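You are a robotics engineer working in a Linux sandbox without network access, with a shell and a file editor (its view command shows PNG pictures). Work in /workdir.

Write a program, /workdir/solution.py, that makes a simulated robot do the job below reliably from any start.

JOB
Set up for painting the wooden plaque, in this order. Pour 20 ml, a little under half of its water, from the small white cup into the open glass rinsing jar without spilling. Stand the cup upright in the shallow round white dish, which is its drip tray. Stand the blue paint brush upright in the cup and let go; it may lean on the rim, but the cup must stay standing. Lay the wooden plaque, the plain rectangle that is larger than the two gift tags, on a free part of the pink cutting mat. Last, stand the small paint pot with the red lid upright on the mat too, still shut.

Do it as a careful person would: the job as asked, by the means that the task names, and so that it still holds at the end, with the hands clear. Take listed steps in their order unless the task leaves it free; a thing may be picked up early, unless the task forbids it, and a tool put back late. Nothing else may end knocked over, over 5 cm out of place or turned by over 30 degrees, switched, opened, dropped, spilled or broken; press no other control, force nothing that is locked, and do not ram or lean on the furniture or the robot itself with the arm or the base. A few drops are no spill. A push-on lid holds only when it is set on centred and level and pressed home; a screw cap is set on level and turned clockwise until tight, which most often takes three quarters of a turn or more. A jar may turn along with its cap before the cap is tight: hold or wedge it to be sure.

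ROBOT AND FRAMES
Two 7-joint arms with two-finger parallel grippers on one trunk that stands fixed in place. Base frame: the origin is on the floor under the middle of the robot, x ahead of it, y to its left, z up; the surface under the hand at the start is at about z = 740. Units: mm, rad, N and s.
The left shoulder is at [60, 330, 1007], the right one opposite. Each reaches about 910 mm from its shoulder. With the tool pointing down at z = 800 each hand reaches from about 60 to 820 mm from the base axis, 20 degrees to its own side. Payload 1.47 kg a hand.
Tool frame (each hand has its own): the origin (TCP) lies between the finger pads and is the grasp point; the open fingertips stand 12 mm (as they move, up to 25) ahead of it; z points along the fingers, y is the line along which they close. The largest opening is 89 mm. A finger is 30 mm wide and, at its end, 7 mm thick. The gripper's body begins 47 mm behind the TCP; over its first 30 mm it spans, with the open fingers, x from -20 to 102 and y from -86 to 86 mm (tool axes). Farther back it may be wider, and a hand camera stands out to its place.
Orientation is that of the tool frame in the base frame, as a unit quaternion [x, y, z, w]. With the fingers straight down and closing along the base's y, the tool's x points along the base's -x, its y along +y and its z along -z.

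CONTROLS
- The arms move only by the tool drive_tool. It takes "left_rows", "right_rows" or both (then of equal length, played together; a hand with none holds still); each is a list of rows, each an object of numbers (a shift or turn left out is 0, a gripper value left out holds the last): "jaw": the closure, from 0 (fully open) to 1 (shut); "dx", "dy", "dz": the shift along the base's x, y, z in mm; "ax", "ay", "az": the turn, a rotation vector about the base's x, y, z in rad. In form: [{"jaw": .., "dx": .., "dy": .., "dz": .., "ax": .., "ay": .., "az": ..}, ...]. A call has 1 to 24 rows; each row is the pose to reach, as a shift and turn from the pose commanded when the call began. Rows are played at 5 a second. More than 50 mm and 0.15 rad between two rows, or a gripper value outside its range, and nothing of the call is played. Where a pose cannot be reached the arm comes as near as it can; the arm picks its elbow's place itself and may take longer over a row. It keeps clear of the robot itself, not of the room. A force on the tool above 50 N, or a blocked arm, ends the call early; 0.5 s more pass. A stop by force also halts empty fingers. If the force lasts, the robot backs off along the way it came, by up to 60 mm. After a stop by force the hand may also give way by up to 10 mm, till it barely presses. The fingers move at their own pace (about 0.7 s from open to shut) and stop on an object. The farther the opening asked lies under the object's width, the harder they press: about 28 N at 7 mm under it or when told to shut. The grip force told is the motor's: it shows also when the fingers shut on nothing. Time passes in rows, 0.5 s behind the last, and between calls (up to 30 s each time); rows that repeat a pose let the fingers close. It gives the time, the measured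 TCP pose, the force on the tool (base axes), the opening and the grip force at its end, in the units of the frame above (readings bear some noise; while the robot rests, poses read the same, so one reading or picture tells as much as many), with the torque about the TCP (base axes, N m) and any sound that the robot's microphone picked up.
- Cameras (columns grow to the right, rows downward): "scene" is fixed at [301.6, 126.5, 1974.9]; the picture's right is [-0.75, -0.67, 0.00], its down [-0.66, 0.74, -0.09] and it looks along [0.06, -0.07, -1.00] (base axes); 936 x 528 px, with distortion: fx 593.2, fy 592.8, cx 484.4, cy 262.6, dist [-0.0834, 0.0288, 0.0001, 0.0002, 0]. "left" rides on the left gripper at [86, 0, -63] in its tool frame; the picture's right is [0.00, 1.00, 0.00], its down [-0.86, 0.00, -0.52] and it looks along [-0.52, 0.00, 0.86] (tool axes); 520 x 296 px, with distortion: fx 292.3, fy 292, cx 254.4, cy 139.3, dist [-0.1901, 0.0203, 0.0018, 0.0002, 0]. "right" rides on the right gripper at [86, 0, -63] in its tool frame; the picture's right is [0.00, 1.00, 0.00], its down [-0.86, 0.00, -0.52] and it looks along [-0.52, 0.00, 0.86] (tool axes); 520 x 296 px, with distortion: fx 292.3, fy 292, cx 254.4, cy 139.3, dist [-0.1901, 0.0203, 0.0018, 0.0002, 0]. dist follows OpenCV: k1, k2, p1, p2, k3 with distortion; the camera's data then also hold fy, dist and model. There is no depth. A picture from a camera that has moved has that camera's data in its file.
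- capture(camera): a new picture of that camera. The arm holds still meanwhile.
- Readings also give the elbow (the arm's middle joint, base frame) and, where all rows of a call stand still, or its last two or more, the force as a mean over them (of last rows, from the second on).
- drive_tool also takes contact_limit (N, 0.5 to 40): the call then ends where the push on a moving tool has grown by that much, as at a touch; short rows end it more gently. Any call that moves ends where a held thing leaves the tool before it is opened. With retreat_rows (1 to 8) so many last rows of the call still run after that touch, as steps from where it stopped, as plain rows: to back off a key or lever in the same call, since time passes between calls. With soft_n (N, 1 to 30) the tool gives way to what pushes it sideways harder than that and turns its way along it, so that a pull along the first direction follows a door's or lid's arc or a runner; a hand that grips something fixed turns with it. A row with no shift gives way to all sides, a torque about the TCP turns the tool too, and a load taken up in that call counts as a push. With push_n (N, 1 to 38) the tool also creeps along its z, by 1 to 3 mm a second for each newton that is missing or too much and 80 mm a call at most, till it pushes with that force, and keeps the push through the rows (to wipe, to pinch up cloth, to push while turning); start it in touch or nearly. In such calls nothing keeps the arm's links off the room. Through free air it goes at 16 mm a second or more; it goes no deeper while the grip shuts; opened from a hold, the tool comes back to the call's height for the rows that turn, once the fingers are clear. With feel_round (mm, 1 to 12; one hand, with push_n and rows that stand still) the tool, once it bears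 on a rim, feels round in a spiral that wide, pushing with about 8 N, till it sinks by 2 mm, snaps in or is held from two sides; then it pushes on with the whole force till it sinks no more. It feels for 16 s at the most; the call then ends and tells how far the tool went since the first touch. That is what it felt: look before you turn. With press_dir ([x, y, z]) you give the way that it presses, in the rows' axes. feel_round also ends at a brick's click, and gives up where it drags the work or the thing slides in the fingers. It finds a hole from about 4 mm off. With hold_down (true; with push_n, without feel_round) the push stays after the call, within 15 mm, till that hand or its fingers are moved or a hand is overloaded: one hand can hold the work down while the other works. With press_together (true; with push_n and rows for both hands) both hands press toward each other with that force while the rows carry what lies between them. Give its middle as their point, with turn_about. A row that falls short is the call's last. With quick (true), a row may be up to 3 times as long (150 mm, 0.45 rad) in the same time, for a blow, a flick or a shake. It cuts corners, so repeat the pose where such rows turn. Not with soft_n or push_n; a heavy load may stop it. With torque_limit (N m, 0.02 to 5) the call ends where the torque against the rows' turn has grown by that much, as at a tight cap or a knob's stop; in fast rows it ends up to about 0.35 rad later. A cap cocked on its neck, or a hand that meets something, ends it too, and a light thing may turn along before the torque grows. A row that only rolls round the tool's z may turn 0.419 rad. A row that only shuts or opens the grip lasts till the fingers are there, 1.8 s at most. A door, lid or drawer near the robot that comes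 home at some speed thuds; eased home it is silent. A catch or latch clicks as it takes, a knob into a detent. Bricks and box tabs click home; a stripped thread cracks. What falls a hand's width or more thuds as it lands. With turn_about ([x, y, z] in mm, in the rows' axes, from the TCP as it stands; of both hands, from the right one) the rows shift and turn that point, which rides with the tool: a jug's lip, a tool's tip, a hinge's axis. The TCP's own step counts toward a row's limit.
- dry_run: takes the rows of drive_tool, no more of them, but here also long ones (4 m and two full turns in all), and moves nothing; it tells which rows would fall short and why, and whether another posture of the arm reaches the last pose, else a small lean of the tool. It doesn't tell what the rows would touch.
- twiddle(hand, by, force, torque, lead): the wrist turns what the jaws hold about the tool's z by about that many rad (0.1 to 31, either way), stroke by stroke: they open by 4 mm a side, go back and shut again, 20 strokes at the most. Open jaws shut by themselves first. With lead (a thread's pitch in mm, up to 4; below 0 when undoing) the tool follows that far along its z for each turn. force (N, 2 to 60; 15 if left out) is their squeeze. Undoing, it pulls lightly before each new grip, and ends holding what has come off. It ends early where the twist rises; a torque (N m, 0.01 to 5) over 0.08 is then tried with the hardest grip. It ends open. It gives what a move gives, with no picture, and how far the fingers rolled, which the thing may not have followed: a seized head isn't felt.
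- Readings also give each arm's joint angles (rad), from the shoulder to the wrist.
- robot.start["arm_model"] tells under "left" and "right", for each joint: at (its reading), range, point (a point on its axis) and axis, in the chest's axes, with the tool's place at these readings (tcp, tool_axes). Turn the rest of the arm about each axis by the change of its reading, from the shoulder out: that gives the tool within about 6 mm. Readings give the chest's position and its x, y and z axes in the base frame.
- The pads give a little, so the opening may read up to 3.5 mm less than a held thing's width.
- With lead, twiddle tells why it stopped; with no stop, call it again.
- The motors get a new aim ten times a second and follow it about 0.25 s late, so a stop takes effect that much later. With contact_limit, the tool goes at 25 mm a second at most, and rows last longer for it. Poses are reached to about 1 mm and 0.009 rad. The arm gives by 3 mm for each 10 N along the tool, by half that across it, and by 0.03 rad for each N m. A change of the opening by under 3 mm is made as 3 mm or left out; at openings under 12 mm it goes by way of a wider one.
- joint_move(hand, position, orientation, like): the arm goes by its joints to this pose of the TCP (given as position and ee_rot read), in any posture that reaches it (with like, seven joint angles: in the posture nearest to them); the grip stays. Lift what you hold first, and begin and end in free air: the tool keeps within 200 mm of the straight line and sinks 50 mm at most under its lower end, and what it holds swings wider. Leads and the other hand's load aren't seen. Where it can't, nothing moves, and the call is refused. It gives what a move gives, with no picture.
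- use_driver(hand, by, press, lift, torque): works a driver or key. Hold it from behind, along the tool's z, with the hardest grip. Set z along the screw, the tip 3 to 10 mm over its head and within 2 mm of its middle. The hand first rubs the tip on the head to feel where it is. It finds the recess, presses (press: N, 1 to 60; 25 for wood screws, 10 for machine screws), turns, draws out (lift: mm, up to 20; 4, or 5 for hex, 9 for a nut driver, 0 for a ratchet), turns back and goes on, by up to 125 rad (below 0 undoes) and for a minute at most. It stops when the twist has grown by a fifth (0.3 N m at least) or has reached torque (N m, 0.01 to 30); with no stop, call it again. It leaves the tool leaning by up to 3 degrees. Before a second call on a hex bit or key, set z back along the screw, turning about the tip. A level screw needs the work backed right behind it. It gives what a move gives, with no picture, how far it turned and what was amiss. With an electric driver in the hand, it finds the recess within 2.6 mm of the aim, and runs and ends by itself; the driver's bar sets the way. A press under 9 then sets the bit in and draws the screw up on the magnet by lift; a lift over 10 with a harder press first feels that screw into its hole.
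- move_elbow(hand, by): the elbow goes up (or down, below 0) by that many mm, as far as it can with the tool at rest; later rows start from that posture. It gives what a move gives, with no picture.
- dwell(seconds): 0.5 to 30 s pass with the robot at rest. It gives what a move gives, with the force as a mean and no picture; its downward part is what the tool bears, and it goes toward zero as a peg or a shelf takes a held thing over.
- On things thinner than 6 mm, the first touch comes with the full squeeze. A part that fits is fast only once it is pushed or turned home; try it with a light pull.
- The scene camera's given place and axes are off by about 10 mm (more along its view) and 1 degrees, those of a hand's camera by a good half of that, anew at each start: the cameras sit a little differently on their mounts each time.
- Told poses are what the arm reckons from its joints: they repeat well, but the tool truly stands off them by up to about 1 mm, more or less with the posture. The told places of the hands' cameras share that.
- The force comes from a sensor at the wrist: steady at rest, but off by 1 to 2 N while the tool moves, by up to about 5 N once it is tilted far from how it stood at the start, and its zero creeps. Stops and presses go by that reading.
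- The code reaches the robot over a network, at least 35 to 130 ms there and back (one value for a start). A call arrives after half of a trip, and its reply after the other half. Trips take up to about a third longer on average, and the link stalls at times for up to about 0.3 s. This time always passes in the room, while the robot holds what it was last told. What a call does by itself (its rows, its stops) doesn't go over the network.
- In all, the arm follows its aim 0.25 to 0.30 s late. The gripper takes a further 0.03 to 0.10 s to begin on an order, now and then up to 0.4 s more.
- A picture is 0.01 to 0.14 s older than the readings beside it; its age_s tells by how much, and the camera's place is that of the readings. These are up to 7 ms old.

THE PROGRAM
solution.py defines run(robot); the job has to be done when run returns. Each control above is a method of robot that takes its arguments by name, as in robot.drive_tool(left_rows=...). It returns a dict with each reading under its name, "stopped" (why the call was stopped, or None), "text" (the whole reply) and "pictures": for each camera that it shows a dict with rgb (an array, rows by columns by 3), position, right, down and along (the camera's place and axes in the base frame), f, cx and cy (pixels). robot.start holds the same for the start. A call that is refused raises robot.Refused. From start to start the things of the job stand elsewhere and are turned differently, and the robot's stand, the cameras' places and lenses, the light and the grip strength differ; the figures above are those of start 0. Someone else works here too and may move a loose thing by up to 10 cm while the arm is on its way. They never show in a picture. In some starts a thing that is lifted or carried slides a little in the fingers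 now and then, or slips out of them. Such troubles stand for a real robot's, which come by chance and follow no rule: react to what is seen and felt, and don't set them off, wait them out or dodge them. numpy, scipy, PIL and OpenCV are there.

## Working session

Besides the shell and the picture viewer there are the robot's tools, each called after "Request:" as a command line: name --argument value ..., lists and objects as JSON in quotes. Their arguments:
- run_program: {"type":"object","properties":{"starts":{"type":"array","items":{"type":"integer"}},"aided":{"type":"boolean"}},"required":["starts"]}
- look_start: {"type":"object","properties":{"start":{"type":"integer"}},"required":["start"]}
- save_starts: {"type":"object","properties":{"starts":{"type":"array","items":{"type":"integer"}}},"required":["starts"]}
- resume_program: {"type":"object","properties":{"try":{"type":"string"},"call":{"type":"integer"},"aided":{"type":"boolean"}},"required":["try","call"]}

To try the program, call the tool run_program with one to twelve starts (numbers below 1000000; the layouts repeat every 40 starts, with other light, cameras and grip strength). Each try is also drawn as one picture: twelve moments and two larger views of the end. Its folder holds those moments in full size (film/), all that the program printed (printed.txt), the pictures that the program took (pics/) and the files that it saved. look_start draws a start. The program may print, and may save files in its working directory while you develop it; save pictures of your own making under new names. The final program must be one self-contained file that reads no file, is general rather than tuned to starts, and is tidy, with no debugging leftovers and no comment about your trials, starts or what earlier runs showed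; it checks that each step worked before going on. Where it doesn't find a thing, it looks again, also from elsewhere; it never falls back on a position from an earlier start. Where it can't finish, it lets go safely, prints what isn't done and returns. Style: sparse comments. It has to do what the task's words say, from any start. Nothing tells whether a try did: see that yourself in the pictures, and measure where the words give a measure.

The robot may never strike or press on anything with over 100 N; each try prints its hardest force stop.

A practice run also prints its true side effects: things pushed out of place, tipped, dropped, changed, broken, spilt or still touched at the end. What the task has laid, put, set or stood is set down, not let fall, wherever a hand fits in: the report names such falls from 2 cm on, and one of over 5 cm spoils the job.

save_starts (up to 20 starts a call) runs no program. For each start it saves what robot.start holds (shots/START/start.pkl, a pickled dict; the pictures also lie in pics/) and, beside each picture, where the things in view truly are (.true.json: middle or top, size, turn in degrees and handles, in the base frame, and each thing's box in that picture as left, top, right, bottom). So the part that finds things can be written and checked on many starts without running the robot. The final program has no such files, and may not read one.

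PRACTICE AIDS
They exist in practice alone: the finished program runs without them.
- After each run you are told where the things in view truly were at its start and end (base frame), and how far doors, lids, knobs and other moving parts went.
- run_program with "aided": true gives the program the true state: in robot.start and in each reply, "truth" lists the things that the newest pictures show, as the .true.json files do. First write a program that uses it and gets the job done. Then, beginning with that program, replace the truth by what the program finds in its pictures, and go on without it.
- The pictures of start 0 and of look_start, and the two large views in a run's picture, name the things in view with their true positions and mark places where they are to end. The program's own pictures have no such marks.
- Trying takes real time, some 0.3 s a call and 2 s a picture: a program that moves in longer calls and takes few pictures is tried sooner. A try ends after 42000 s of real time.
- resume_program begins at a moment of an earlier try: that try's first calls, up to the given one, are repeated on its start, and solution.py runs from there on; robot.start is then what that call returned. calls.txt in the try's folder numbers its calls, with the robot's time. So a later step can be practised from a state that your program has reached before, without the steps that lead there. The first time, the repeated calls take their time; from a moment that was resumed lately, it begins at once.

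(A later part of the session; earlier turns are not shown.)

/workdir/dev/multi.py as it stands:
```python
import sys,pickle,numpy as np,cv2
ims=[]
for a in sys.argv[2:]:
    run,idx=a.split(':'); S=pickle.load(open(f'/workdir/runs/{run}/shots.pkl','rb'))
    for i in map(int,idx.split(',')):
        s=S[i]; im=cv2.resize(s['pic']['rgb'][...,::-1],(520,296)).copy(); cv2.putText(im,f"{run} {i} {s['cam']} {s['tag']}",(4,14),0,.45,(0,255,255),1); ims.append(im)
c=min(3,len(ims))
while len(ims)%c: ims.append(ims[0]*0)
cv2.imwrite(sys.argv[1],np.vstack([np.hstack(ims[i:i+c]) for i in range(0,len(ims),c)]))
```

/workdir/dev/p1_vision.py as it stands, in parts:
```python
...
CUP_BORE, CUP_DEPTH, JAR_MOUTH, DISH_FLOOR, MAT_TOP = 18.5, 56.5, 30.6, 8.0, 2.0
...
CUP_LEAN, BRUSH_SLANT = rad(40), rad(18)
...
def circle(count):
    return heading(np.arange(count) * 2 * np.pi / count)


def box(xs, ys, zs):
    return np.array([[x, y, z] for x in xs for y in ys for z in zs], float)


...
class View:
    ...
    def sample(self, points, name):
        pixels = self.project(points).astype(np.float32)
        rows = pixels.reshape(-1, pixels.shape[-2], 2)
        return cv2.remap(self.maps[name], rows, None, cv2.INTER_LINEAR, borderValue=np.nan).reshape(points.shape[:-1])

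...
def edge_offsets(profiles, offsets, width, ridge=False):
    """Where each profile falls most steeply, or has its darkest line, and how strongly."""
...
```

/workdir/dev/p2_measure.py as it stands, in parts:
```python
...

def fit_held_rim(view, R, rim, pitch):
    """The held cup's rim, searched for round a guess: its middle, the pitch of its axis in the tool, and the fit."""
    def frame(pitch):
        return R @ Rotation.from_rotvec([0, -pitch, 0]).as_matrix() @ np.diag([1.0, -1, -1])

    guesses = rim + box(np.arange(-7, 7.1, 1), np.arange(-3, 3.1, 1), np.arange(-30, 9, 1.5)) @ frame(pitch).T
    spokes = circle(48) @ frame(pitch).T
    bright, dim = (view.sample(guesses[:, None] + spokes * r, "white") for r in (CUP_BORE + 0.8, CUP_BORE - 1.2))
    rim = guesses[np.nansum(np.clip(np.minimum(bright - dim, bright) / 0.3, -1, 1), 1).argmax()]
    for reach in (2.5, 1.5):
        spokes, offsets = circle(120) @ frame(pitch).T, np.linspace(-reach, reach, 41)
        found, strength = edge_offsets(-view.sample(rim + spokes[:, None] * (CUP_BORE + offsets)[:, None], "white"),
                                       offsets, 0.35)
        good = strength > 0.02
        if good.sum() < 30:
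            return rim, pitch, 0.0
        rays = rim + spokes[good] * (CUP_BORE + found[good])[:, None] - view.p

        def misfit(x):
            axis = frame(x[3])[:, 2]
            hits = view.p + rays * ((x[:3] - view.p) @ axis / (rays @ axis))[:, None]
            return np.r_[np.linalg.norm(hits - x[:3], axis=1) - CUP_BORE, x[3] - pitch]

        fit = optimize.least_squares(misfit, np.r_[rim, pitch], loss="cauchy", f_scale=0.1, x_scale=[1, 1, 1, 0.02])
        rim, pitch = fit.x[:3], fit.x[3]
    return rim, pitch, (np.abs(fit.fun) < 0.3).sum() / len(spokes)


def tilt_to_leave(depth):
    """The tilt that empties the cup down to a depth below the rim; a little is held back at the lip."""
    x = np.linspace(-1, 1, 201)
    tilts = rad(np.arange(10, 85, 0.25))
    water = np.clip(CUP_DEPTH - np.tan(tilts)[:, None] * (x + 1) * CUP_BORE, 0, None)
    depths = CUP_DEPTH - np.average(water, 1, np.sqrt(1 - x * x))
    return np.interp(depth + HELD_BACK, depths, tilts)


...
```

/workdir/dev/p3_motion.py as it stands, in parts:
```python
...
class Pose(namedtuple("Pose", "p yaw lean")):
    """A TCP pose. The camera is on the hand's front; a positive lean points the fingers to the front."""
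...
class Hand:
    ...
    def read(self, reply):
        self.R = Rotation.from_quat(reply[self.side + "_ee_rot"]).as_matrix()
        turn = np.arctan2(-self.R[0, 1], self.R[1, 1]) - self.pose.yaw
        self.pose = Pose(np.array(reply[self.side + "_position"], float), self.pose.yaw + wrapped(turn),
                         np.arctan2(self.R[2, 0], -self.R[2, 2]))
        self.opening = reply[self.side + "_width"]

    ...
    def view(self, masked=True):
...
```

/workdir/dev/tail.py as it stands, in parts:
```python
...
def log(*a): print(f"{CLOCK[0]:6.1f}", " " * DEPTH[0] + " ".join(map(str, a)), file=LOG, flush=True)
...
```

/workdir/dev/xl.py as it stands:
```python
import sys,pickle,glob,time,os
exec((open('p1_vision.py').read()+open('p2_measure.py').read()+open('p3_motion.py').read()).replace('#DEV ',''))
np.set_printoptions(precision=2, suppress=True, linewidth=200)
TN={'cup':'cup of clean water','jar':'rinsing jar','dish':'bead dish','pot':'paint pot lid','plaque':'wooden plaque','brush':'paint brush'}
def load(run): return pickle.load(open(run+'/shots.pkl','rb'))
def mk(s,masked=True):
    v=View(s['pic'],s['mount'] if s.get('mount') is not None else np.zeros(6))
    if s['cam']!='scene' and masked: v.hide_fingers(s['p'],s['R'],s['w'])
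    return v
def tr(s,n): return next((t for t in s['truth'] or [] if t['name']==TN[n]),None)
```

Request:
run_program --starts '[0,1,4,9,11,19]' --aided true

```text
start 0: the program ran to its end; ended at 108 s after 80 calls; force stops 0; side effects: none; picture: runs/023_start0/film.png
truly, at the start (base frame, mm): cup of clean water middle [316.0, -384.0, 770.0], turned 141.0 degrees; rinsing jar middle [350.0, -24.0, 782.0], turned 100.0 degrees; bead dish middle [520.0, -200.0, 752.0], turned -90.0 degrees; paint brush middle [360.0, 177.0, 745.0], turned -148.0 degrees; water cup top [316.0, -384.0, 744.0], turned 141.0 degrees; wooden plaque middle [391.0, 422.0, 743.0], turned 37.0 degrees; pink cutting mat top [750.0, 300.0, 742.0], turned -90.0 degrees; paint pot middle [510.0, 0.0, 760.0], turned -90.0 degrees; paint pot lid middle [510.0, 0.0, 776.0], turned -90.0 degrees; wooden gift tag middle [615.0, -200.0, 741.0], turned -96.0 degrees; wooden gift tag middle [610.0, -295.0, 741.0], turned -85.0 degrees; paper folding stick middle [635.0, -75.0, 743.0], turned -4.0 degrees; paper strip middle [650.0, 36.0, 740.0], its own corners [[552.0, 72.0, 740.0], [745.0, -10.0, 740.0], [749.0, -1.0, 740.0], [556.0, 81.0, 740.0]], 100% lying open; glue stick cap middle [755.0, -65.0, 816.0], turned -90.0 degrees
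truly, at the end (base frame, mm): cup of clean water middle [520.0, -201.0, 778.0], turned 137.0 degrees; rinsing jar middle [350.0, -24.0, 782.0], turned 100.0 degrees; bead dish middle [520.0, -200.0, 752.0], turned -90.0 degrees; paint brush middle [360.0, 177.0, 745.0], turned -148.0 degrees; water cup top [520.0, -201.0, 752.0], turned 137.0 degrees; wooden plaque middle [391.0, 422.0, 743.0], turned 37.0 degrees; pink cutting mat top [750.0, 300.0, 742.0], turned -90.0 degrees; paint pot middle [510.0, 0.0, 760.0], turned -90.0 degrees
Done; about 22.4 ml poured.

start 1: the program ran to its end; ended at 118 s after 83 calls; force stops 0; side effects: none; picture: runs/023_start1/film.png
truly, at the start (base frame, mm): cup of clean water middle [392.0, -383.0, 770.0], turned -157.0 degrees; rinsing jar middle [266.0, -26.0, 782.0], turned 114.0 degrees; bead dish middle [457.0, -273.0, 752.0], turned -91.0 degrees; paint brush middle [396.0, 71.0, 745.0], turned 5.0 degrees; water cup top [392.0, -383.0, 744.0], turned -157.0 degrees; wooden plaque middle [468.0, 259.0, 743.0], turned 154.0 degrees; pink cutting mat top [700.0, 300.0, 742.0], turned -90.0 degrees; paint pot middle [460.0, 0.0, 760.0], turned -90.0 degrees; paint pot lid middle [460.0, 0.0, 776.0], turned -90.0 degrees; wooden gift tag middle [565.0, -200.0, 741.0], turned -96.0 degrees; paper strip middle [600.0, 36.0, 740.0], its own corners [[502.0, 72.0, 740.0], [695.0, -10.0, 740.0], [699.0, -1.0, 740.0], [506.0, 81.0, 740.0]], 100% lying open; wooden gift tag middle [560.0, -295.0, 741.0], turned -85.0 degrees; paper folding stick middle [585.0, -75.0, 743.0], turned -4.0 degrees; glue stick cap middle [705.0, -65.0, 816.0], turned -90.0 degrees; glue stick middle [705.0, -65.0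, 778.0], turned -90.0 degrees; eraser middle [700.0, -140.0, 745.0], turned -22.0 degrees
truly, at the end (base frame, mm): cup of clean water middle [457.0, -274.0, 778.0], turned -139.0 degrees; rinsing jar middle [266.0, -26.0, 782.0], turned 114.0 degrees; bead dish middle [457.0, -273.0, 752.0], turned -91.0 degrees; paint brush middle [396.0, 71.0, 745.0], turned 5.0 degrees; water cup top [457.0, -274.0, 752.0], turned -139.0 degrees; wooden plaque middle [468.0, 259.0, 743.0], turned 154.0 degrees; pink cutting mat top [700.0, 300.0, 742.0], turned -90.0 degrees; paint pot middle [460.0, 0.0, 760.0], turned -90.0 degrees
Done; about 22.5 ml poured.

start 4: the program ran to its end; ended at 152 s after 119 calls; force stops 0; side effects: none; picture: runs/023_start4/film.png
truly, at the start (base frame, mm): cup of clean water middle [275.0, -166.0, 770.0], turned -89.0 degrees; rinsing jar middle [371.0, 79.0, 782.0], turned 19.0 degrees; bead dish middle [398.0, -403.0, 752.0], turned 97.0 degrees; paint brush middle [320.0, -15.0, 745.0], turned 166.0 degrees; water cup top [275.0, -166.0, 744.0], turned -89.0 degrees; wooden plaque middle [416.0, 222.0, 743.0], turned 13.0 degrees; pink cutting mat top [700.0, 300.0, 742.0], turned -90.0 degrees; paint pot middle [460.0, 0.0, 760.0], turned -90.0 degrees; paint pot lid middle [460.0, 0.0, 776.0], turned -90.0 degrees; wooden gift tag middle [565.0, -200.0, 741.0], turned -96.0 degrees; paper folding stick middle [585.0, -75.0, 743.0], turned -4.0 degrees; wooden gift tag middle [560.0, -295.0, 741.0], turned -85.0 degrees
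truly, at the end (base frame, mm): cup of clean water middle [397.0, -402.0, 778.0], turned -128.0 degrees; rinsing jar middle [371.0, 79.0, 782.0], turned 19.0 degrees; bead dish middle [398.0, -403.0, 752.0], turned 97.0 degrees; paint brush middle [320.0, -15.0, 745.0], turned 166.0 degrees; water cup top [397.0, -402.0, 752.0], turned -128.0 degrees; wooden plaque middle [416.0, 222.0, 743.0], turned 13.0 degrees; pink cutting mat top [700.0, 300.0, 742.0], turned -90.0 degrees; paint pot middle [460.0, 0.0, 760.0], turned -90.0 degrees
Setback: the cup shifted in the fingers
Done; about 10.6 ml poured.

start 9: the program ran to its end; ended at 107 s after 81 calls; force stops 0; side effects: none; picture: runs/023_start9/film.png
truly, at the start (base frame, mm): cup of clean water middle [449.0, -352.0, 770.0], turned 177.0 degrees; rinsing jar middle [289.0, 124.0, 782.0], turned 7.0 degrees; bead dish middle [470.0, -200.0, 752.0], turned -90.0 degrees; paint brush middle [339.0, -71.0, 745.0], turned -141.0 degrees; water cup top [449.0, -352.0, 744.0], turned 177.0 degrees; wooden plaque middle [446.0, 158.0, 743.0], turned -99.0 degrees; pink cutting mat top [700.0, 300.0, 742.0], turned -90.0 degrees; paint pot middle [460.0, 0.0, 760.0], turned -90.0 degrees; paint pot lid middle [460.0, 0.0, 776.0], turned -90.0 degrees
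truly, at the end (base frame, mm): cup of clean water middle [470.0, -201.0, 778.0], turned 178.0 degrees; rinsing jar middle [289.0, 124.0, 782.0], turned 7.0 degrees; bead dish middle [470.0, -200.0, 752.0], turned -90.0 degrees; paint brush middle [339.0, -71.0, 745.0], turned -141.0 degrees; water cup top [470.0, -201.0, 752.0], turned 178.0 degrees; wooden plaque middle [446.0, 158.0, 743.0], turned -99.0 degrees; pink cutting mat top [700.0, 300.0, 742.0], turned -90.0 degrees; paint pot middle [460.0, 0.0, 760.0], turned -90.0 degrees
Done; about 19.2 ml poured.

start 11: the program ran to its end; ended at 105 s after 80 calls; force stops 0; side effects: none; picture: runs/023_start11/film.png
truly, at the start (base frame, mm): cup of clean water middle [400.0, -467.0, 770.0], turned -60.0 degrees; rinsing jar middle [266.0, -261.0, 782.0], turned -155.0 degrees; bead dish middle [420.0, -250.0, 752.0], turned -90.0 degrees; paint brush middle [346.0, 58.0, 745.0], turned -23.0 degrees; water cup top [400.0, -467.0, 744.0], turned -60.0 degrees; wooden plaque middle [281.0, 290.0, 743.0], turned 2.0 degrees; pink cutting mat top [650.0, 250.0, 742.0], turned -90.0 degrees; paint pot middle [410.0, -50.0, 760.0], turned -90.0 degrees; paint pot lid middle [410.0, -50.0, 776.0], turned -90.0 degrees; paper strip middle [550.0, -14.0, 740.0], its own corners [[452.0, 22.0, 740.0], [645.0, -60.0, 740.0], [649.0, -51.0, 740.0], [456.0, 31.0, 740.0]], 100% lying open; wooden gift tag middle [515.0, -250.0, 741.0], turned -96.0 degrees; wooden gift tag middle [510.0, -345.0, 741.0], turned -85.0 degrees; paper folding stick middle [535.0, -125.0, 743.0], turned -4.0 degrees; glue stick cap middle [655.0, -115.0, 816.0], turned -90.0 degrees; glue stick middle [655.0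, -115.0, 778.0], turned -90.0 degrees
truly, at the end (base frame, mm): cup of clean water middle [420.0, -252.0, 778.0], turned -60.0 degrees; rinsing jar middle [266.0, -261.0, 782.0], turned -155.0 degrees; bead dish middle [420.0, -250.0, 752.0], turned -90.0 degrees; paint brush middle [346.0, 58.0, 745.0], turned -23.0 degrees; water cup top [420.0, -252.0, 752.0], turned -60.0 degrees; wooden plaque middle [281.0, 290.0, 743.0], turned 2.0 degrees; pink cutting mat top [650.0, 250.0, 742.0], turned -90.0 degrees; paint pot middle [410.0, -50.0, 760.0], turned -90.0 degrees; perforated card middle [545.0, 685.0, 742.0], its own corners [[467.0, 782.0, 740.0], [474.0, 582.0, 740.0], [624.0, 588.0, 740.0], [617.0, 787.0, 740.0]], 100% lying open; wooden gift tag middle [510.0, -345.0, 741.0], turned -85.0 degrees
Done; about 18.8 ml poured.

start 19: the program ran to its end; ended at 146 s after 114 calls; force stops 0; side effects: none; picture: runs/023_start19/film.png
truly, at the start (base frame, mm): cup of clean water middle [282.0, -367.0, 770.0], turned 162.0 degrees; rinsing jar middle [255.0, -191.0, 782.0], turned 73.0 degrees; bead dish middle [404.0, -295.0, 752.0], turned -129.0 degrees; paint brush middle [261.0, 135.0, 745.0], turned -108.0 degrees; water cup top [282.0, -367.0, 744.0], turned 162.0 degrees; wooden plaque middle [352.0, 315.0, 743.0], turned -179.0 degrees; pink cutting mat top [650.0, 300.0, 742.0], turned -90.0 degrees; paint pot middle [410.0, 0.0, 760.0], turned -90.0 degrees; paint pot lid middle [410.0, 0.0, 776.0], turned -90.0 degrees; wooden gift tag middle [510.0, -295.0, 741.0], turned -85.0 degrees; wooden gift tag middle [515.0, -200.0, 741.0], turned -96.0 degrees; paper folding stick middle [535.0, -75.0,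 743.0], turned -4.0 degrees; glue stick cap middle [655.0, -65.0, 816.0], turned -90.0 degrees; paper strip middle [550.0, 36.0, 740.0], its own corners [[452.0, 72.0, 740.0], [645.0, -10.0, 740.0], [649.0, -1.0, 740.0], [456.0, 81.0, 740.0]], 100% lying open; eraser middle [650.0, -140.0, 745.0], turned -22.0 degrees; green-backed scouring sponge middle [630.0, -425.0, 756.0]
truly, at the end (base frame, mm): cup of clean water middle [404.0, -296.0, 778.0], turned 156.0 degrees; rinsing jar middle [255.0, -191.0, 782.0], turned 73.0 degrees; bead dish middle [404.0, -295.0, 752.0], turned -129.0 degrees; paint brush middle [261.0, 135.0, 745.0], turned -108.0 degrees; water cup top [404.0, -296.0, 752.0], turned 156.0 degrees; wooden plaque middle [352.0, 315.0, 743.0], turned -179.0 degrees; pink cutting mat top [650.0, 300.0, 742.0], turned -90.0 degrees; paint pot middle [410.0, 0.0, 760.0], turned -90.0 degrees; perforated card middle [545.0, 735.0, 742.0], its own corners [[467.0, 832.0, 740.0], [474.0, 632.0, 740.0], [624.0, 638.0, 740.0], [617.0, 837.0, 740.0]], 100% lying open
Setback: the cup shifted in the fingers
Done; about 15.7 ml poured.
```

```bash
cd /workdir/runs; for s in 4 19; do echo == $s; grep "water_depth\|tilt_to\|cup_in_hand\|fit_held\|cup of clean water@\|!!\|drive R 14\|dwell" 023_start$s/log.txt | sed 's/ j \[[^]]*\]//; s/cup of clean water//' | cut -c1-110 | head -42; done
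```

```text
== 4
  48.9   water_depth = 15.97
  50.4   water_depth = 16.39
  60.5   fit_held_rim = [[ 276.4 -164.2  800.5] 0.68 0.76]
  60.5  cup_in_hand( R) = [ 17.3   1.2 -13.7]
  62.0  tilt_to_leave = 1.13
  62.0    pic 13 right @[ 275. -165.  800.] tilt0 yaw-89.0 rel[-2.5 -0.1  9.2]
  62.0    fit_held_rim = [[ 276.3 -164.1  830.7] 0.67 0.76]
  62.0   cup_in_hand( R) = [ 17.3   1.5 -14.2]
  66.8    pic 14 right @[401.  23. 867.] tilt6 yaw-86.0 rel[-6.5 -0.  10.9]
  66.8    fit_held_rim = [[403.5  21.3 896.9] 0.62 0.69]
  66.8   cup_in_hand( R) = [ 10.6   1.3 -13.8]
  70.7    pic 16 right @[381.  61. 863.] tilt22 yaw-88.0 rel[-7.4 -0.2 12.8]
  75.0   drive R 14  [376.8  66.9 867.3] w 38.9 l-25.10 82s
  80.6   dwell R 0  [377.   66.9 867.3] w 38.9 l-25.11 63s
  83.2    pic 17 right @[375.  74. 859.] tilt7 yaw-86.0 rel[-7.4  0.5 12.9]
  83.2    fit_held_rim = [[377.   71.4 888.1] 0.61 0.68]
  83.2   cup_in_hand( R) = [  8.9   1.  -11.4]
  90.3    pic 18 right @[ 396. -401.  823.] tilt11 yaw-86.0 rel[-11.8   0.3  15.3]
  90.3    fit_held_rim = [[ 399.2 -404.6  852. ] 0.58 0.61]
  90.3   !! cup_in_hand( R) Snag('the cup shifted in the fingers')
  90.3  !! stand_cup( R) Snag('the cup shifted in the fingers')
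  90.3 !! pour_and_stand( R) Snag('the cup shifted in the fingers')
  91.5  dwell R 0  [ 396.1 -401.7  842.8] w 38.9 l40.01 
 106.0  dwell R 0  [ 290.5 -579.9 1056.9] w 88.8 l0.03 
 110.0   pic 20 right @[ 275. -162.  770.] tilt0 yaw-85.0
 114.0   water_depth = 25.79
 115.5   water_depth = 26.12
 125.6   fit_held_rim = [[ 275.7 -159.6  800.6] 0.68 0.76]
 125.6  cup_in_hand( R) = [ 17.4   1.5 -13.9]
 127.2    pic 27 right @[ 276. -162.  800.] tilt0 yaw-85.0 rel[-3.2  0.1  8.4]
 127.2    fit_held_rim = [[ 275.4 -160.   830.6] 0.69 0.72]
 127.2   cup_in_hand( R) = [ 17.7   1.6 -14. ]
 131.2    pic 28 right @[ 396. -403.  827.] tilt2 yaw-128.0 rel[-3.6  0.2  9.2]
 131.2    fit_held_rim = [[ 396.9 -403.   857. ] 0.67 0.71]
 131.2   cup_in_hand( R) = [ 15.5   1.  -13.9]
 136.1    pic 30 right @[ 397. -402.  778.] tilt1 yaw-128.0 rel[-4.  -0.4  9.1]
 144.9   water_depth = 25.86
 146.5   water_depth = 25.75
 147.8  dwell R 0  [ 404.8 -429.   858.5] w 88.8 l9.80 
 148.8  dwell R 0  [ 404.8 -429.   858.4] w 88.8 l9.80 
== 19
  47.6   water_depth = 16.20
  49.3   water_depth = 16.38
  59.8   fit_held_rim = [[ 283.1 -365.7  800.5] 0.71 0.58]
  59.8  cup_in_hand( R) = [ 18.    0.9 -13.5]
  61.4  tilt_to_leave = 1.14
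  61.4    pic 13 right @[ 282. -367.  800.] tilt0 yaw162.0 rel[-2.6 -1.1  9.2]
  61.4    fit_held_rim = [[ 283.4 -365.3  830.9] 0.72 0.58]
  61.4   cup_in_hand( R) = [ 18.3   0.7 -13.6]
  64.7    pic 14 right @[ 285. -245.  868.] tilt4 yaw172.0 rel[-4.5 -0.3 10.6]
  64.7    fit_held_rim = [[ 286.5 -245.4  898.1] 0.65 0.53]
  64.7   cup_in_hand( R) = [ 14.1   0.8 -13. ]
  68.7    pic 16 right @[ 266. -210.  866.] tilt27 yaw175.0 rel[-4.8 -0.4 11.1]
  72.3   drive R 14  [ 264.  -205.1  868.7] w 38.8 l-24.85 76s
  77.9   dwell R 0  [ 264.  -205.1  868.6] w 38.8 l-24.85 94s
  80.6    pic 17 right @[ 260. -200.  860.] tilt4 yaw173.0 rel[-5.2 -1.2 10.9]
  80.6    fit_held_rim = [[ 262.1 -199.5  890.7] 0.60 0.53]
  80.6   !! cup_in_hand( R) Snag('the cup shifted in the fingers')
  80.6  !! stand_cup( R) Snag('the cup shifted in the fingers')
  80.6 !! pour_and_stand( R) Snag('the cup shifted in the fingers')
  81.9  dwell R 0  [ 262.3 -202.   871.6] w 38.8 l39.90 
  96.7  dwell R 0  [ 289.9 -580.  1056.8] w 88.9 l0.03 
 101.0   pic 18 right @[ 282. -367.  770.] tilt0 yaw157.0
 104.2   water_depth = 30.44
 106.4   water_depth = 30.58
 117.0   fit_held_rim = [[ 283.9 -365.5  800.4] 0.72 0.53]
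 117.0  cup_in_hand( R) = [ 16.8   0.8 -15.2]
 118.7    pic 25 right @[ 283. -367.  800.] tilt0 yaw156.0 rel[-3.2 -0.4  7.8]
 118.7    fit_held_rim = [[ 283.6 -365.6  830.5] 0.74 0.53]
 118.7   cup_in_hand( R) = [ 17.1   0.8 -15.1]
 121.6    pic 26 right @[ 404. -296.  827.] tilt0 yaw156.0 rel[-3.  -0.8  8.3]
 121.6    fit_held_rim = [[ 405.  -295.2  857.8] 0.69 0.53]
 121.6   cup_in_hand( R) = [ 16.9   0.5 -15.2]
 126.9    pic 28 right @[ 405. -296.  778.] tilt0 yaw156.0 rel[-3.3 -0.2  8.4]
 137.6   water_depth = 30.47
 139.3   water_depth = 30.58
 140.7  dwell R 0  [ 419.5 -316.7  856.6] w 88.9 l10.35 
 141.8  dwell R 0  [ 419.5 -316.7  856.6] w 88.9 l10.35 
```

```bash
cd /workdir/runs; for d in 019_start4 023_start4 022_start19 023_start19; do echo == $d; n=$(grep -n "> take( R cup" $d/log.txt | head -1 | cut -d: -f1); sed -n "$n,+27p" $d/log.txt | grep "drive\|approach\|@" | sed 's/cup of clean water//' | cut -c1-150; done; grep -A3 -B6 "shifted" 022_start2/log.txt | head -8 | cut -c1-150
```

```text
== 019_start4
  86.1    drive R 6  [ 278.3 -168.9  859.3] w 88.8 j [ 0.5 -0.3 -0.3  2.8  0.6  1.  -2.4] 
  86.1   approach = [<[ 278 -169  859] y-60 l40> <[ 278 -169  779] y-60 l40>]
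  87.3   drive R 1  [ 277.8 -168.1  858.9] w 74.8 j [ 0.5 -0.3 -0.3  2.8  0.7  1.  -2.4] 
  88.1   drive R 1  [ 277.9 -169.7  858.1] w 74.8 j [ 0.5 -0.3 -0.3  2.8  0.6  1.  -2.4] 
  91.9   drive R 6 4 [ 277.  -168.8  779. ] w 74.8 j [ 0.6 -0.  -0.3  2.8  0.9  0.9 -2.7] 
  93.3   drive R 1  [ 276.8 -168.8  779.1] w 39.2 j [ 0.6 -0.  -0.3  2.8  0.9  0.9 -2.7] 
  94.8  drive R 4  [ 276.5 -168.9  808.6] w 39.2 j [ 0.5 -0.2 -0.3  2.8  0.8  0.9 -2.5] 
  94.8    pic 18 right @[ 275. -166.  799.] tilt0 yaw-89.0 rel[-3.6  0.2  9.5]
  98.8    drive R 16  [400.9  23.9 879.5] w 39.2 j [ 0.7  0.2 -0.1  2.1  0.9  1.  -2.1] 6s
  98.8   approach = [<[401  23 879] y-60 l40> <[376  67 869] y-60 l40> <[379  61 868] y-60 l-25>]
  98.8    pic 19 right @[399.  27. 871.] tilt0 yaw-89.0 rel[-2.7 -0.1  8.9]
== 023_start4
  52.6    drive R 6  [ 277.1 -168.4  859.4] w 88.8 l40.41 j [ 0.5 -0.3 -0.3  2.8  0.7  1.  -2.4] 
  52.6   approach = [<[ 278 -168  859] y-60 l40> <[ 278 -168  779] y-60 l40>]
  53.8   drive R 1  [ 277.8 -168.6  859.3] w 74.8 l40.26 j [ 0.5 -0.3 -0.3  2.8  0.7  1.  -2.4] 
  54.6   drive R 1  [ 277.4 -167.7  859.4] w 74.8 l40.30 j [ 0.5 -0.3 -0.3  2.8  0.7  1.  -2.4] 
  56.7   drive R 3 4 [ 277.1 -168.8  822.8] w 74.8 l39.84 j [ 0.5 -0.2 -0.3  2.8  0.7  1.  -2.5] 
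  59.2   drive R 3 4 [ 277.5 -168.7  778.9] w 74.8 l39.88 j [ 0.5 -0.  -0.3  2.8  0.9  0.9 -2.7] 
  60.5   drive R 1  [ 277.6 -168.7  778.9] w 39.2 l39.92 j [ 0.5 -0.  -0.3  2.8  0.9  0.9 -2.7] 
  62.0  drive R 4  [ 277.1 -168.4  808.7] w 39.2 l39.86 j [ 0.5 -0.2 -0.3  2.8  0.8  0.9 -2.5] 
  62.0    pic 13 right @[ 275. -165.  800.] tilt0 yaw-89.0 rel[-2.5 -0.1  9.2]
  66.8    drive R 16  [402.   21.3 879.5] w 38.9 l39.85 j [ 0.6  0.2 -0.1  2.1  0.9  1.  -2.1] 30s
  66.8   approach = [<[402  23 879] y-60 l40> <[377  66 869] y-60 l40> <[380  61 869] y-60 l-25>]
  66.8    pic 14 right @[401.  23. 867.] tilt6 yaw-86.0 rel[-6.5 -0.  10.9]
== 022_start19
  83.0    drive R 6  [ 284.8 -370.6  858.6] w 88.9 l40.07 j [ 0.2 -0.3 -0.8  2.7  0.3  1.2 -2.5] 
  83.0   approach = [<[ 284 -370  859] y-75 l40> <[ 284 -370  779] y-75 l40>]
  84.3   drive R 1  [ 284.5 -370.2  858.2] w 74.9 l40.09 j [ 0.2 -0.3 -0.8  2.7  0.3  1.2 -2.5] 
  85.2   drive R 1  [ 284.1 -370.1  858.3] w 74.9 l40.18 j [ 0.2 -0.3 -0.8  2.7  0.3  1.2 -2.5] 
  87.3   drive R 3 4 [ 283.9 -370.1  823.5] w 74.9 l39.73 j [ 0.3 -0.2 -0.9  2.7  0.3  1.1 -2.6] 
  89.9   drive R 3 4 [ 283.6 -370.5  778.8] w 74.9 l39.76 j [ 0.3  0.1 -0.9  2.7  0.6  1.1 -2.9] 
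  91.3   drive R 1  [ 283.8 -370.4  778.7] w 39.5 l40.20 j [ 0.3  0.1 -0.9  2.7  0.6  1.1 -2.9] 
  92.9  drive R 4  [ 283.5 -370.6  808.6] w 39.5 l40.20 j [ 0.3 -0.1 -0.9  2.7  0.4  1.1 -2.7] 
  92.9    pic 19 right @[ 282. -367.  800.] tilt0 yaw162.0 rel[-2.6 -0.5  9.1]
  96.1    drive R 11  [ 286.4 -247.   878.7] w 39.5 l39.75 j [ 0.4 -0.4 -0.6  2.7  0.4  1.2 -2.4] 
  96.1   approach = [<[ 287 -247  879] y-60 l40> <[ 262 -204  869] y-60 l40> <[ 265 -209  869] y-60 l-25>]
  96.1    pic 20 right @[ 284. -243.  870.] tilt0 yaw177.0 rel[-2.  -0.1  9.7]
== 023_start19
  51.5    drive R 6  [ 283.8 -370.6  858.2] w 88.9 l40.00 j [ 0.2 -0.3 -0.8  2.7  0.2  1.2 -2.5] 
  51.5   approach = [<[ 284 -370  859] y-75 l40> <[ 284 -370  779] y-75 l40>]
  52.8   drive R 1  [ 284.1 -370.4  858.4] w 74.9 l40.00 j [ 0.2 -0.3 -0.8  2.7  0.2  1.2 -2.5] 
  53.7   drive R 1  [ 284.1 -370.4  858.4] w 74.9 l39.87 j [ 0.2 -0.3 -0.8  2.7  0.2  1.2 -2.5] 
  55.7   drive R 3 4 [ 284.4 -370.3  823.4] w 74.9 l39.95 j [ 0.3 -0.2 -0.9  2.7  0.3  1.1 -2.6] 
  58.4   drive R 3 4 [ 283.4 -370.8  778.5] w 74.9 l40.01 j [ 0.3  0.1 -0.9  2.7  0.6  1.1 -2.9] 
  59.8   drive R 1  [ 283.5 -370.8  778.6] w 39.5 l40.07 j [ 0.3  0.1 -0.9  2.7  0.6  1.1 -2.9] 
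  61.4  drive R 4  [ 284.1 -370.5  808.7] w 39.5 l40.16 j [ 0.3 -0.1 -0.9  2.7  0.4  1.1 -2.7] 
  61.4    pic 13 right @[ 282. -367.  800.] tilt0 yaw162.0 rel[-2.6 -1.1  9.2]
  64.7    drive R 11  [ 287.  -247.8  879. ] w 38.8 l40.22 j [ 0.4 -0.4 -0.6  2.7  0.4  1.2 -2.4] 8s
  64.7   approach = [<[ 287 -248  879] y-60 l40> <[ 262 -204  869] y-60 l40> <[ 265 -209  870] y-60 l-25>]
  64.7    pic 14 right @[ 285. -245.  868.] tilt4 yaw172.0 rel[-4.5 -0.3 10.6]
  85.4  cup_in_hand( R) = [ 17.7   1.7 -15. ]
  86.9  drive R 4  [ 373.7 -350.5  808.3] w 38.7 l40.16 j [ 0.2  0.2 -0.6  2.4  0.7  1.2 -2.7] 6s
  86.9  tilt_to_leave = 1.13
  86.9  > tip_cup( R 1.13)
  86.9    pic 19 right cup of clean water@[ 373. -348.  777.] tilt0 yaw157.0 rel[-18.2  -0.   25.6]
  86.9    fit_held_rim = [[ 374.4 -347.   805.5] 0.92 0.68]
  86.9   !! cup_in_hand( R) Snag('the cup shifted in the fingers')
  86.9  !! tip_cup( R 1.13) Snag('the cup shifted in the fingers')
```

```bash
cd /workdir/dev; python multi.py /tmp/m.png 023_start4:12,15,16,17,18 023_start19:12,15,16,17
```

```text
(no output)
```

View /tmp/m.png

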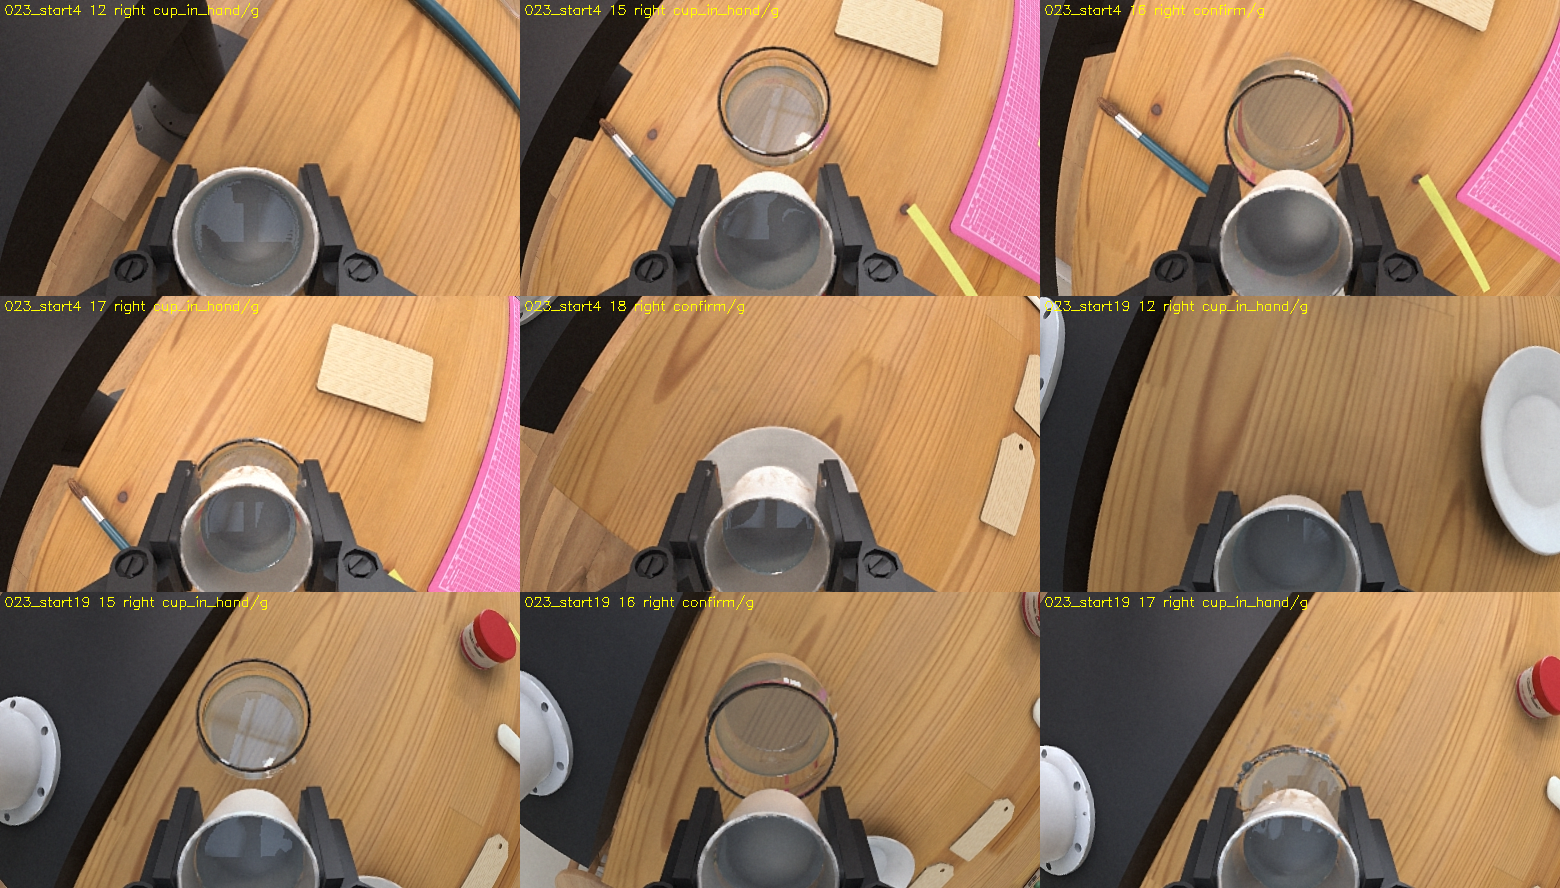

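```bash
cd /workdir/dev; python - <<'E'
s=open('p2_measure.py').read()
i,j=s.index("def fit_held_rim"),s.index("def tilt_to_leave")
new='''def fit_held_rim(view, frame, rim):
    """The middle of the held cup's rim, searched for round a guess, and the share of the rim that fits."""
    guesses = rim + box(np.arange(-9, 9.1, 1), np.arange(-3, 3.1, 1), np.arange(-30, 9, 1.5)) @ frame.T
    spokes, axis = circle(48) @ frame.T, frame[:, 2]
    bright, dim = (view.sample(guesses[:, None] + spokes * r, "white") for r in (CUP_BORE + 0.8, CUP_BORE - 1.2))
    rim = guesses[np.nansum(np.clip(np.minimum(bright - dim, bright) / 0.3, -1, 1), 1).argmax()]
    for reach in (2.5, 1.5):
        spokes, offsets = circle(120) @ frame.T, np.linspace(-reach, reach, 41)
        found, strength = edge_offsets(-view.sample(rim + spokes[:, None] * (CUP_BORE + offsets)[:, None], "white"),
                                       offsets, 0.35)
        good = strength > 0.02
        if good.sum() < 30:
            return rim, 0.0
        rays = rim + spokes[good] * (CUP_BORE + found[good])[:, None] - view.p

        def misfit(middle):
            hits = view.p + rays * ((middle - view.p) @ axis / (rays @ axis))[:, None]
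            return np.linalg.norm(hits - middle, axis=1) - CUP_BORE

        fit = optimize.least_squares(misfit, rim, loss="cauchy", f_scale=0.1)
        rim = fit.x
    return rim, (np.abs(fit.fun) < 0.3).sum() / len(spokes)


'''
open('p2_measure.py','w').write(s[:i]+new+s[j:])
E
cat > b4.py <<'E'
exec(open('xl.py').read())
import re
C=Pose(np.zeros(3),0.0,CUP_LEAN).R.T   # cup axes in the tool: x = -front, z = up
for run in sorted(glob.glob('../runs/019*')+glob.glob('../runs/02[023]*')):
    S=load(run); dep=re.findall(r'water_depth = ([\d.]+)',open(run+'/log.txt').read()); out=[]; first=None
    for i,s in enumerate(S):
        t=tr(s,'cup')
        if not t or s['cam']!='right': continue
        if not 37<s['w']<41: first=None; continue
        if not (s['tag'].startswith('cup_in_hand') or t['tilt']>15): continue
        R=s['R']; pose=Pose(*s['pose'])
        rim,sh=fit_held_rim(mk(s,False),R@C,s['p']+R@[17.5,0,-14.5]); q=(rim-s['p'])@R@C
        if first is None: first=q; out.append('|'); continue
        d=q-first; out.append(f"{'*' if t['tilt']>15 else ''}{d[0]:.1f},{d[2]:.1f}t{t['tilt']}")
    print(run[-11:].strip('/'),max(map(float,dep[:4])),*out)
E
python b4.py
```

```text
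019_start10 34.6 | 0.0,0.3t1 0.2,-0.1t0 *0.3,0.0t30 0.6,-0.0t0 0.1,0.3t1
019_start3 35.4 | 0.4,0.0t1 0.2,-0.5t0 *0.1,0.1t30 0.4,0.2t0 0.2,0.2t0
019_start4 33.79 | 0.2,-0.1t0 0.6,0.5t0 *0.2,0.2t30 0.1,0.0t1 -0.4,-0.3t1
019_start5 35.93 | -0.3,-0.3t1 -0.1,-0.3t0 *-0.4,-0.8t30 -0.2,-0.7t0 -0.1,0.1t0
019_start6 36.55 | 0.2,0.1t0 0.5,0.1t0 *0.1,0.4t30 0.1,0.3t0 -0.1,-0.6t0
019_start8 15.94 | 0.4,-17.3t0 | -0.3,-0.1t0 0.2,-0.0t0 *-0.7,0.4t30 -0.1,-0.2t0 -0.3,-0.1t1
020_start11 32.63 | 0.4,-0.1t0 0.0,-0.1t1 *-0.1,0.2t30 0.2,-0.3t0 0.4,-0.4t0
020_start12 31.84 | -0.1,-0.0t0 0.7,-0.0t1 *0.2,-0.2t30 0.5,-0.4t0 0.1,-0.4t1 | -0.2,0.4t0 -0.3,0.1t0 *-0.2,0.3t30 -0.2,0.0t1 -0.7,0.4t0
020_start13 34.89 | -0.3,0.3t0 -0.1,0.3t0 *-0.2,0.6t30 0.1,0.3t0 -0.2,0.3t0
020_start14 34.43 | 0.0,0.2t1 -0.6,0.4t0 *-0.4,0.1t30 -0.5,0.1t0 1.5,-0.0t0
020_start15 17.63 | 0.4,-0.1t0 | -0.2,0.1t0 -0.5,0.0t0 *-0.0,0.2t29 -0.1,0.2t0 2.9,-2.2t3
020_start7 33.61 | -0.1,0.1t0 -0.3,-0.3t0 *-0.4,0.1t30 0.1,0.2t0 -0.1,0.2t0
020_start9 33.54 | -0.6,-0.1t0 -0.7,-0.3t0 *-0.5,-0.4t30 -0.4,-0.2t0 -0.2,-0.2t0
022_start0 36.14 | -0.3,0.1t0 -0.2,-0.3t0 *-0.3,-0.1t30 -0.0,0.3t1 -0.6,0.3t0
022_start1 33.17 | -0.1,-0.2t1 0.2,-0.4t0 *0.2,0.0t30 0.0,-0.5t0 -0.8,-1.0t1
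022_start16 35.57 | 0.2,0.4t0 0.5,0.2t0 *-0.0,0.3t30 -0.0,0.1t0 0.1,0.1t0
022_start17 35.26 | 0.1,0.2t1 -0.0,-0.1t1 *0.1,0.3t30 0.1,-0.2t1 -0.3,-0.4t0
022_start18 35.5 | 0.2,0.2t0 -0.5,0.3t0 *0.3,0.5t30 0.2,0.0t0 0.5,0.1t0
022_start19 36.53 | -0.3,0.4t0 -0.9,0.1t0 *1.2,0.1t30 1.0,0.1t0 1.0,-0.1t0
022_start2 16.32 | 1.3,-31.1t0 | 0.0,-0.0t0 -0.0,0.1t1 *-0.2,0.3t30 1.2,-1.8t1 0.9,-1.7t1
023_start0 36.68 | 0.2,-0.3t0 0.1,-0.1t0 *0.2,-0.2t30 0.4,-0.5t0 1.0,-0.2t0
023_start1 36.68 | -0.2,-0.3t0 1.3,-0.1t0 *0.6,0.1t30 0.8,-0.3t0 0.8,-0.2t0
023_start11 33.13 | -0.1,0.0t1 0.3,0.4t0 *-0.1,0.0t29 0.0,-0.1t0 -0.3,0.2t1
023_start19 30.58 | -0.2,0.2t0 2.7,-2.8t4 *3.2,-2.9t27 2.9,-2.8t4 | -0.3,-0.0t0 -0.1,0.2t0
023_start4 26.12 | 0.3,0.4t0 5.3,-4.5t6 *4.8,-6.9t22 4.9,-7.5t7 8.5,-12.3t11 | -0.1,0.3t0 1.4,-1.3t2
023_start9 33.64 | 0.0,0.1t0 0.5,-0.1t0 *0.1,-0.1t30 -0.1,-0.3t0 -0.2,-0.2t0
```

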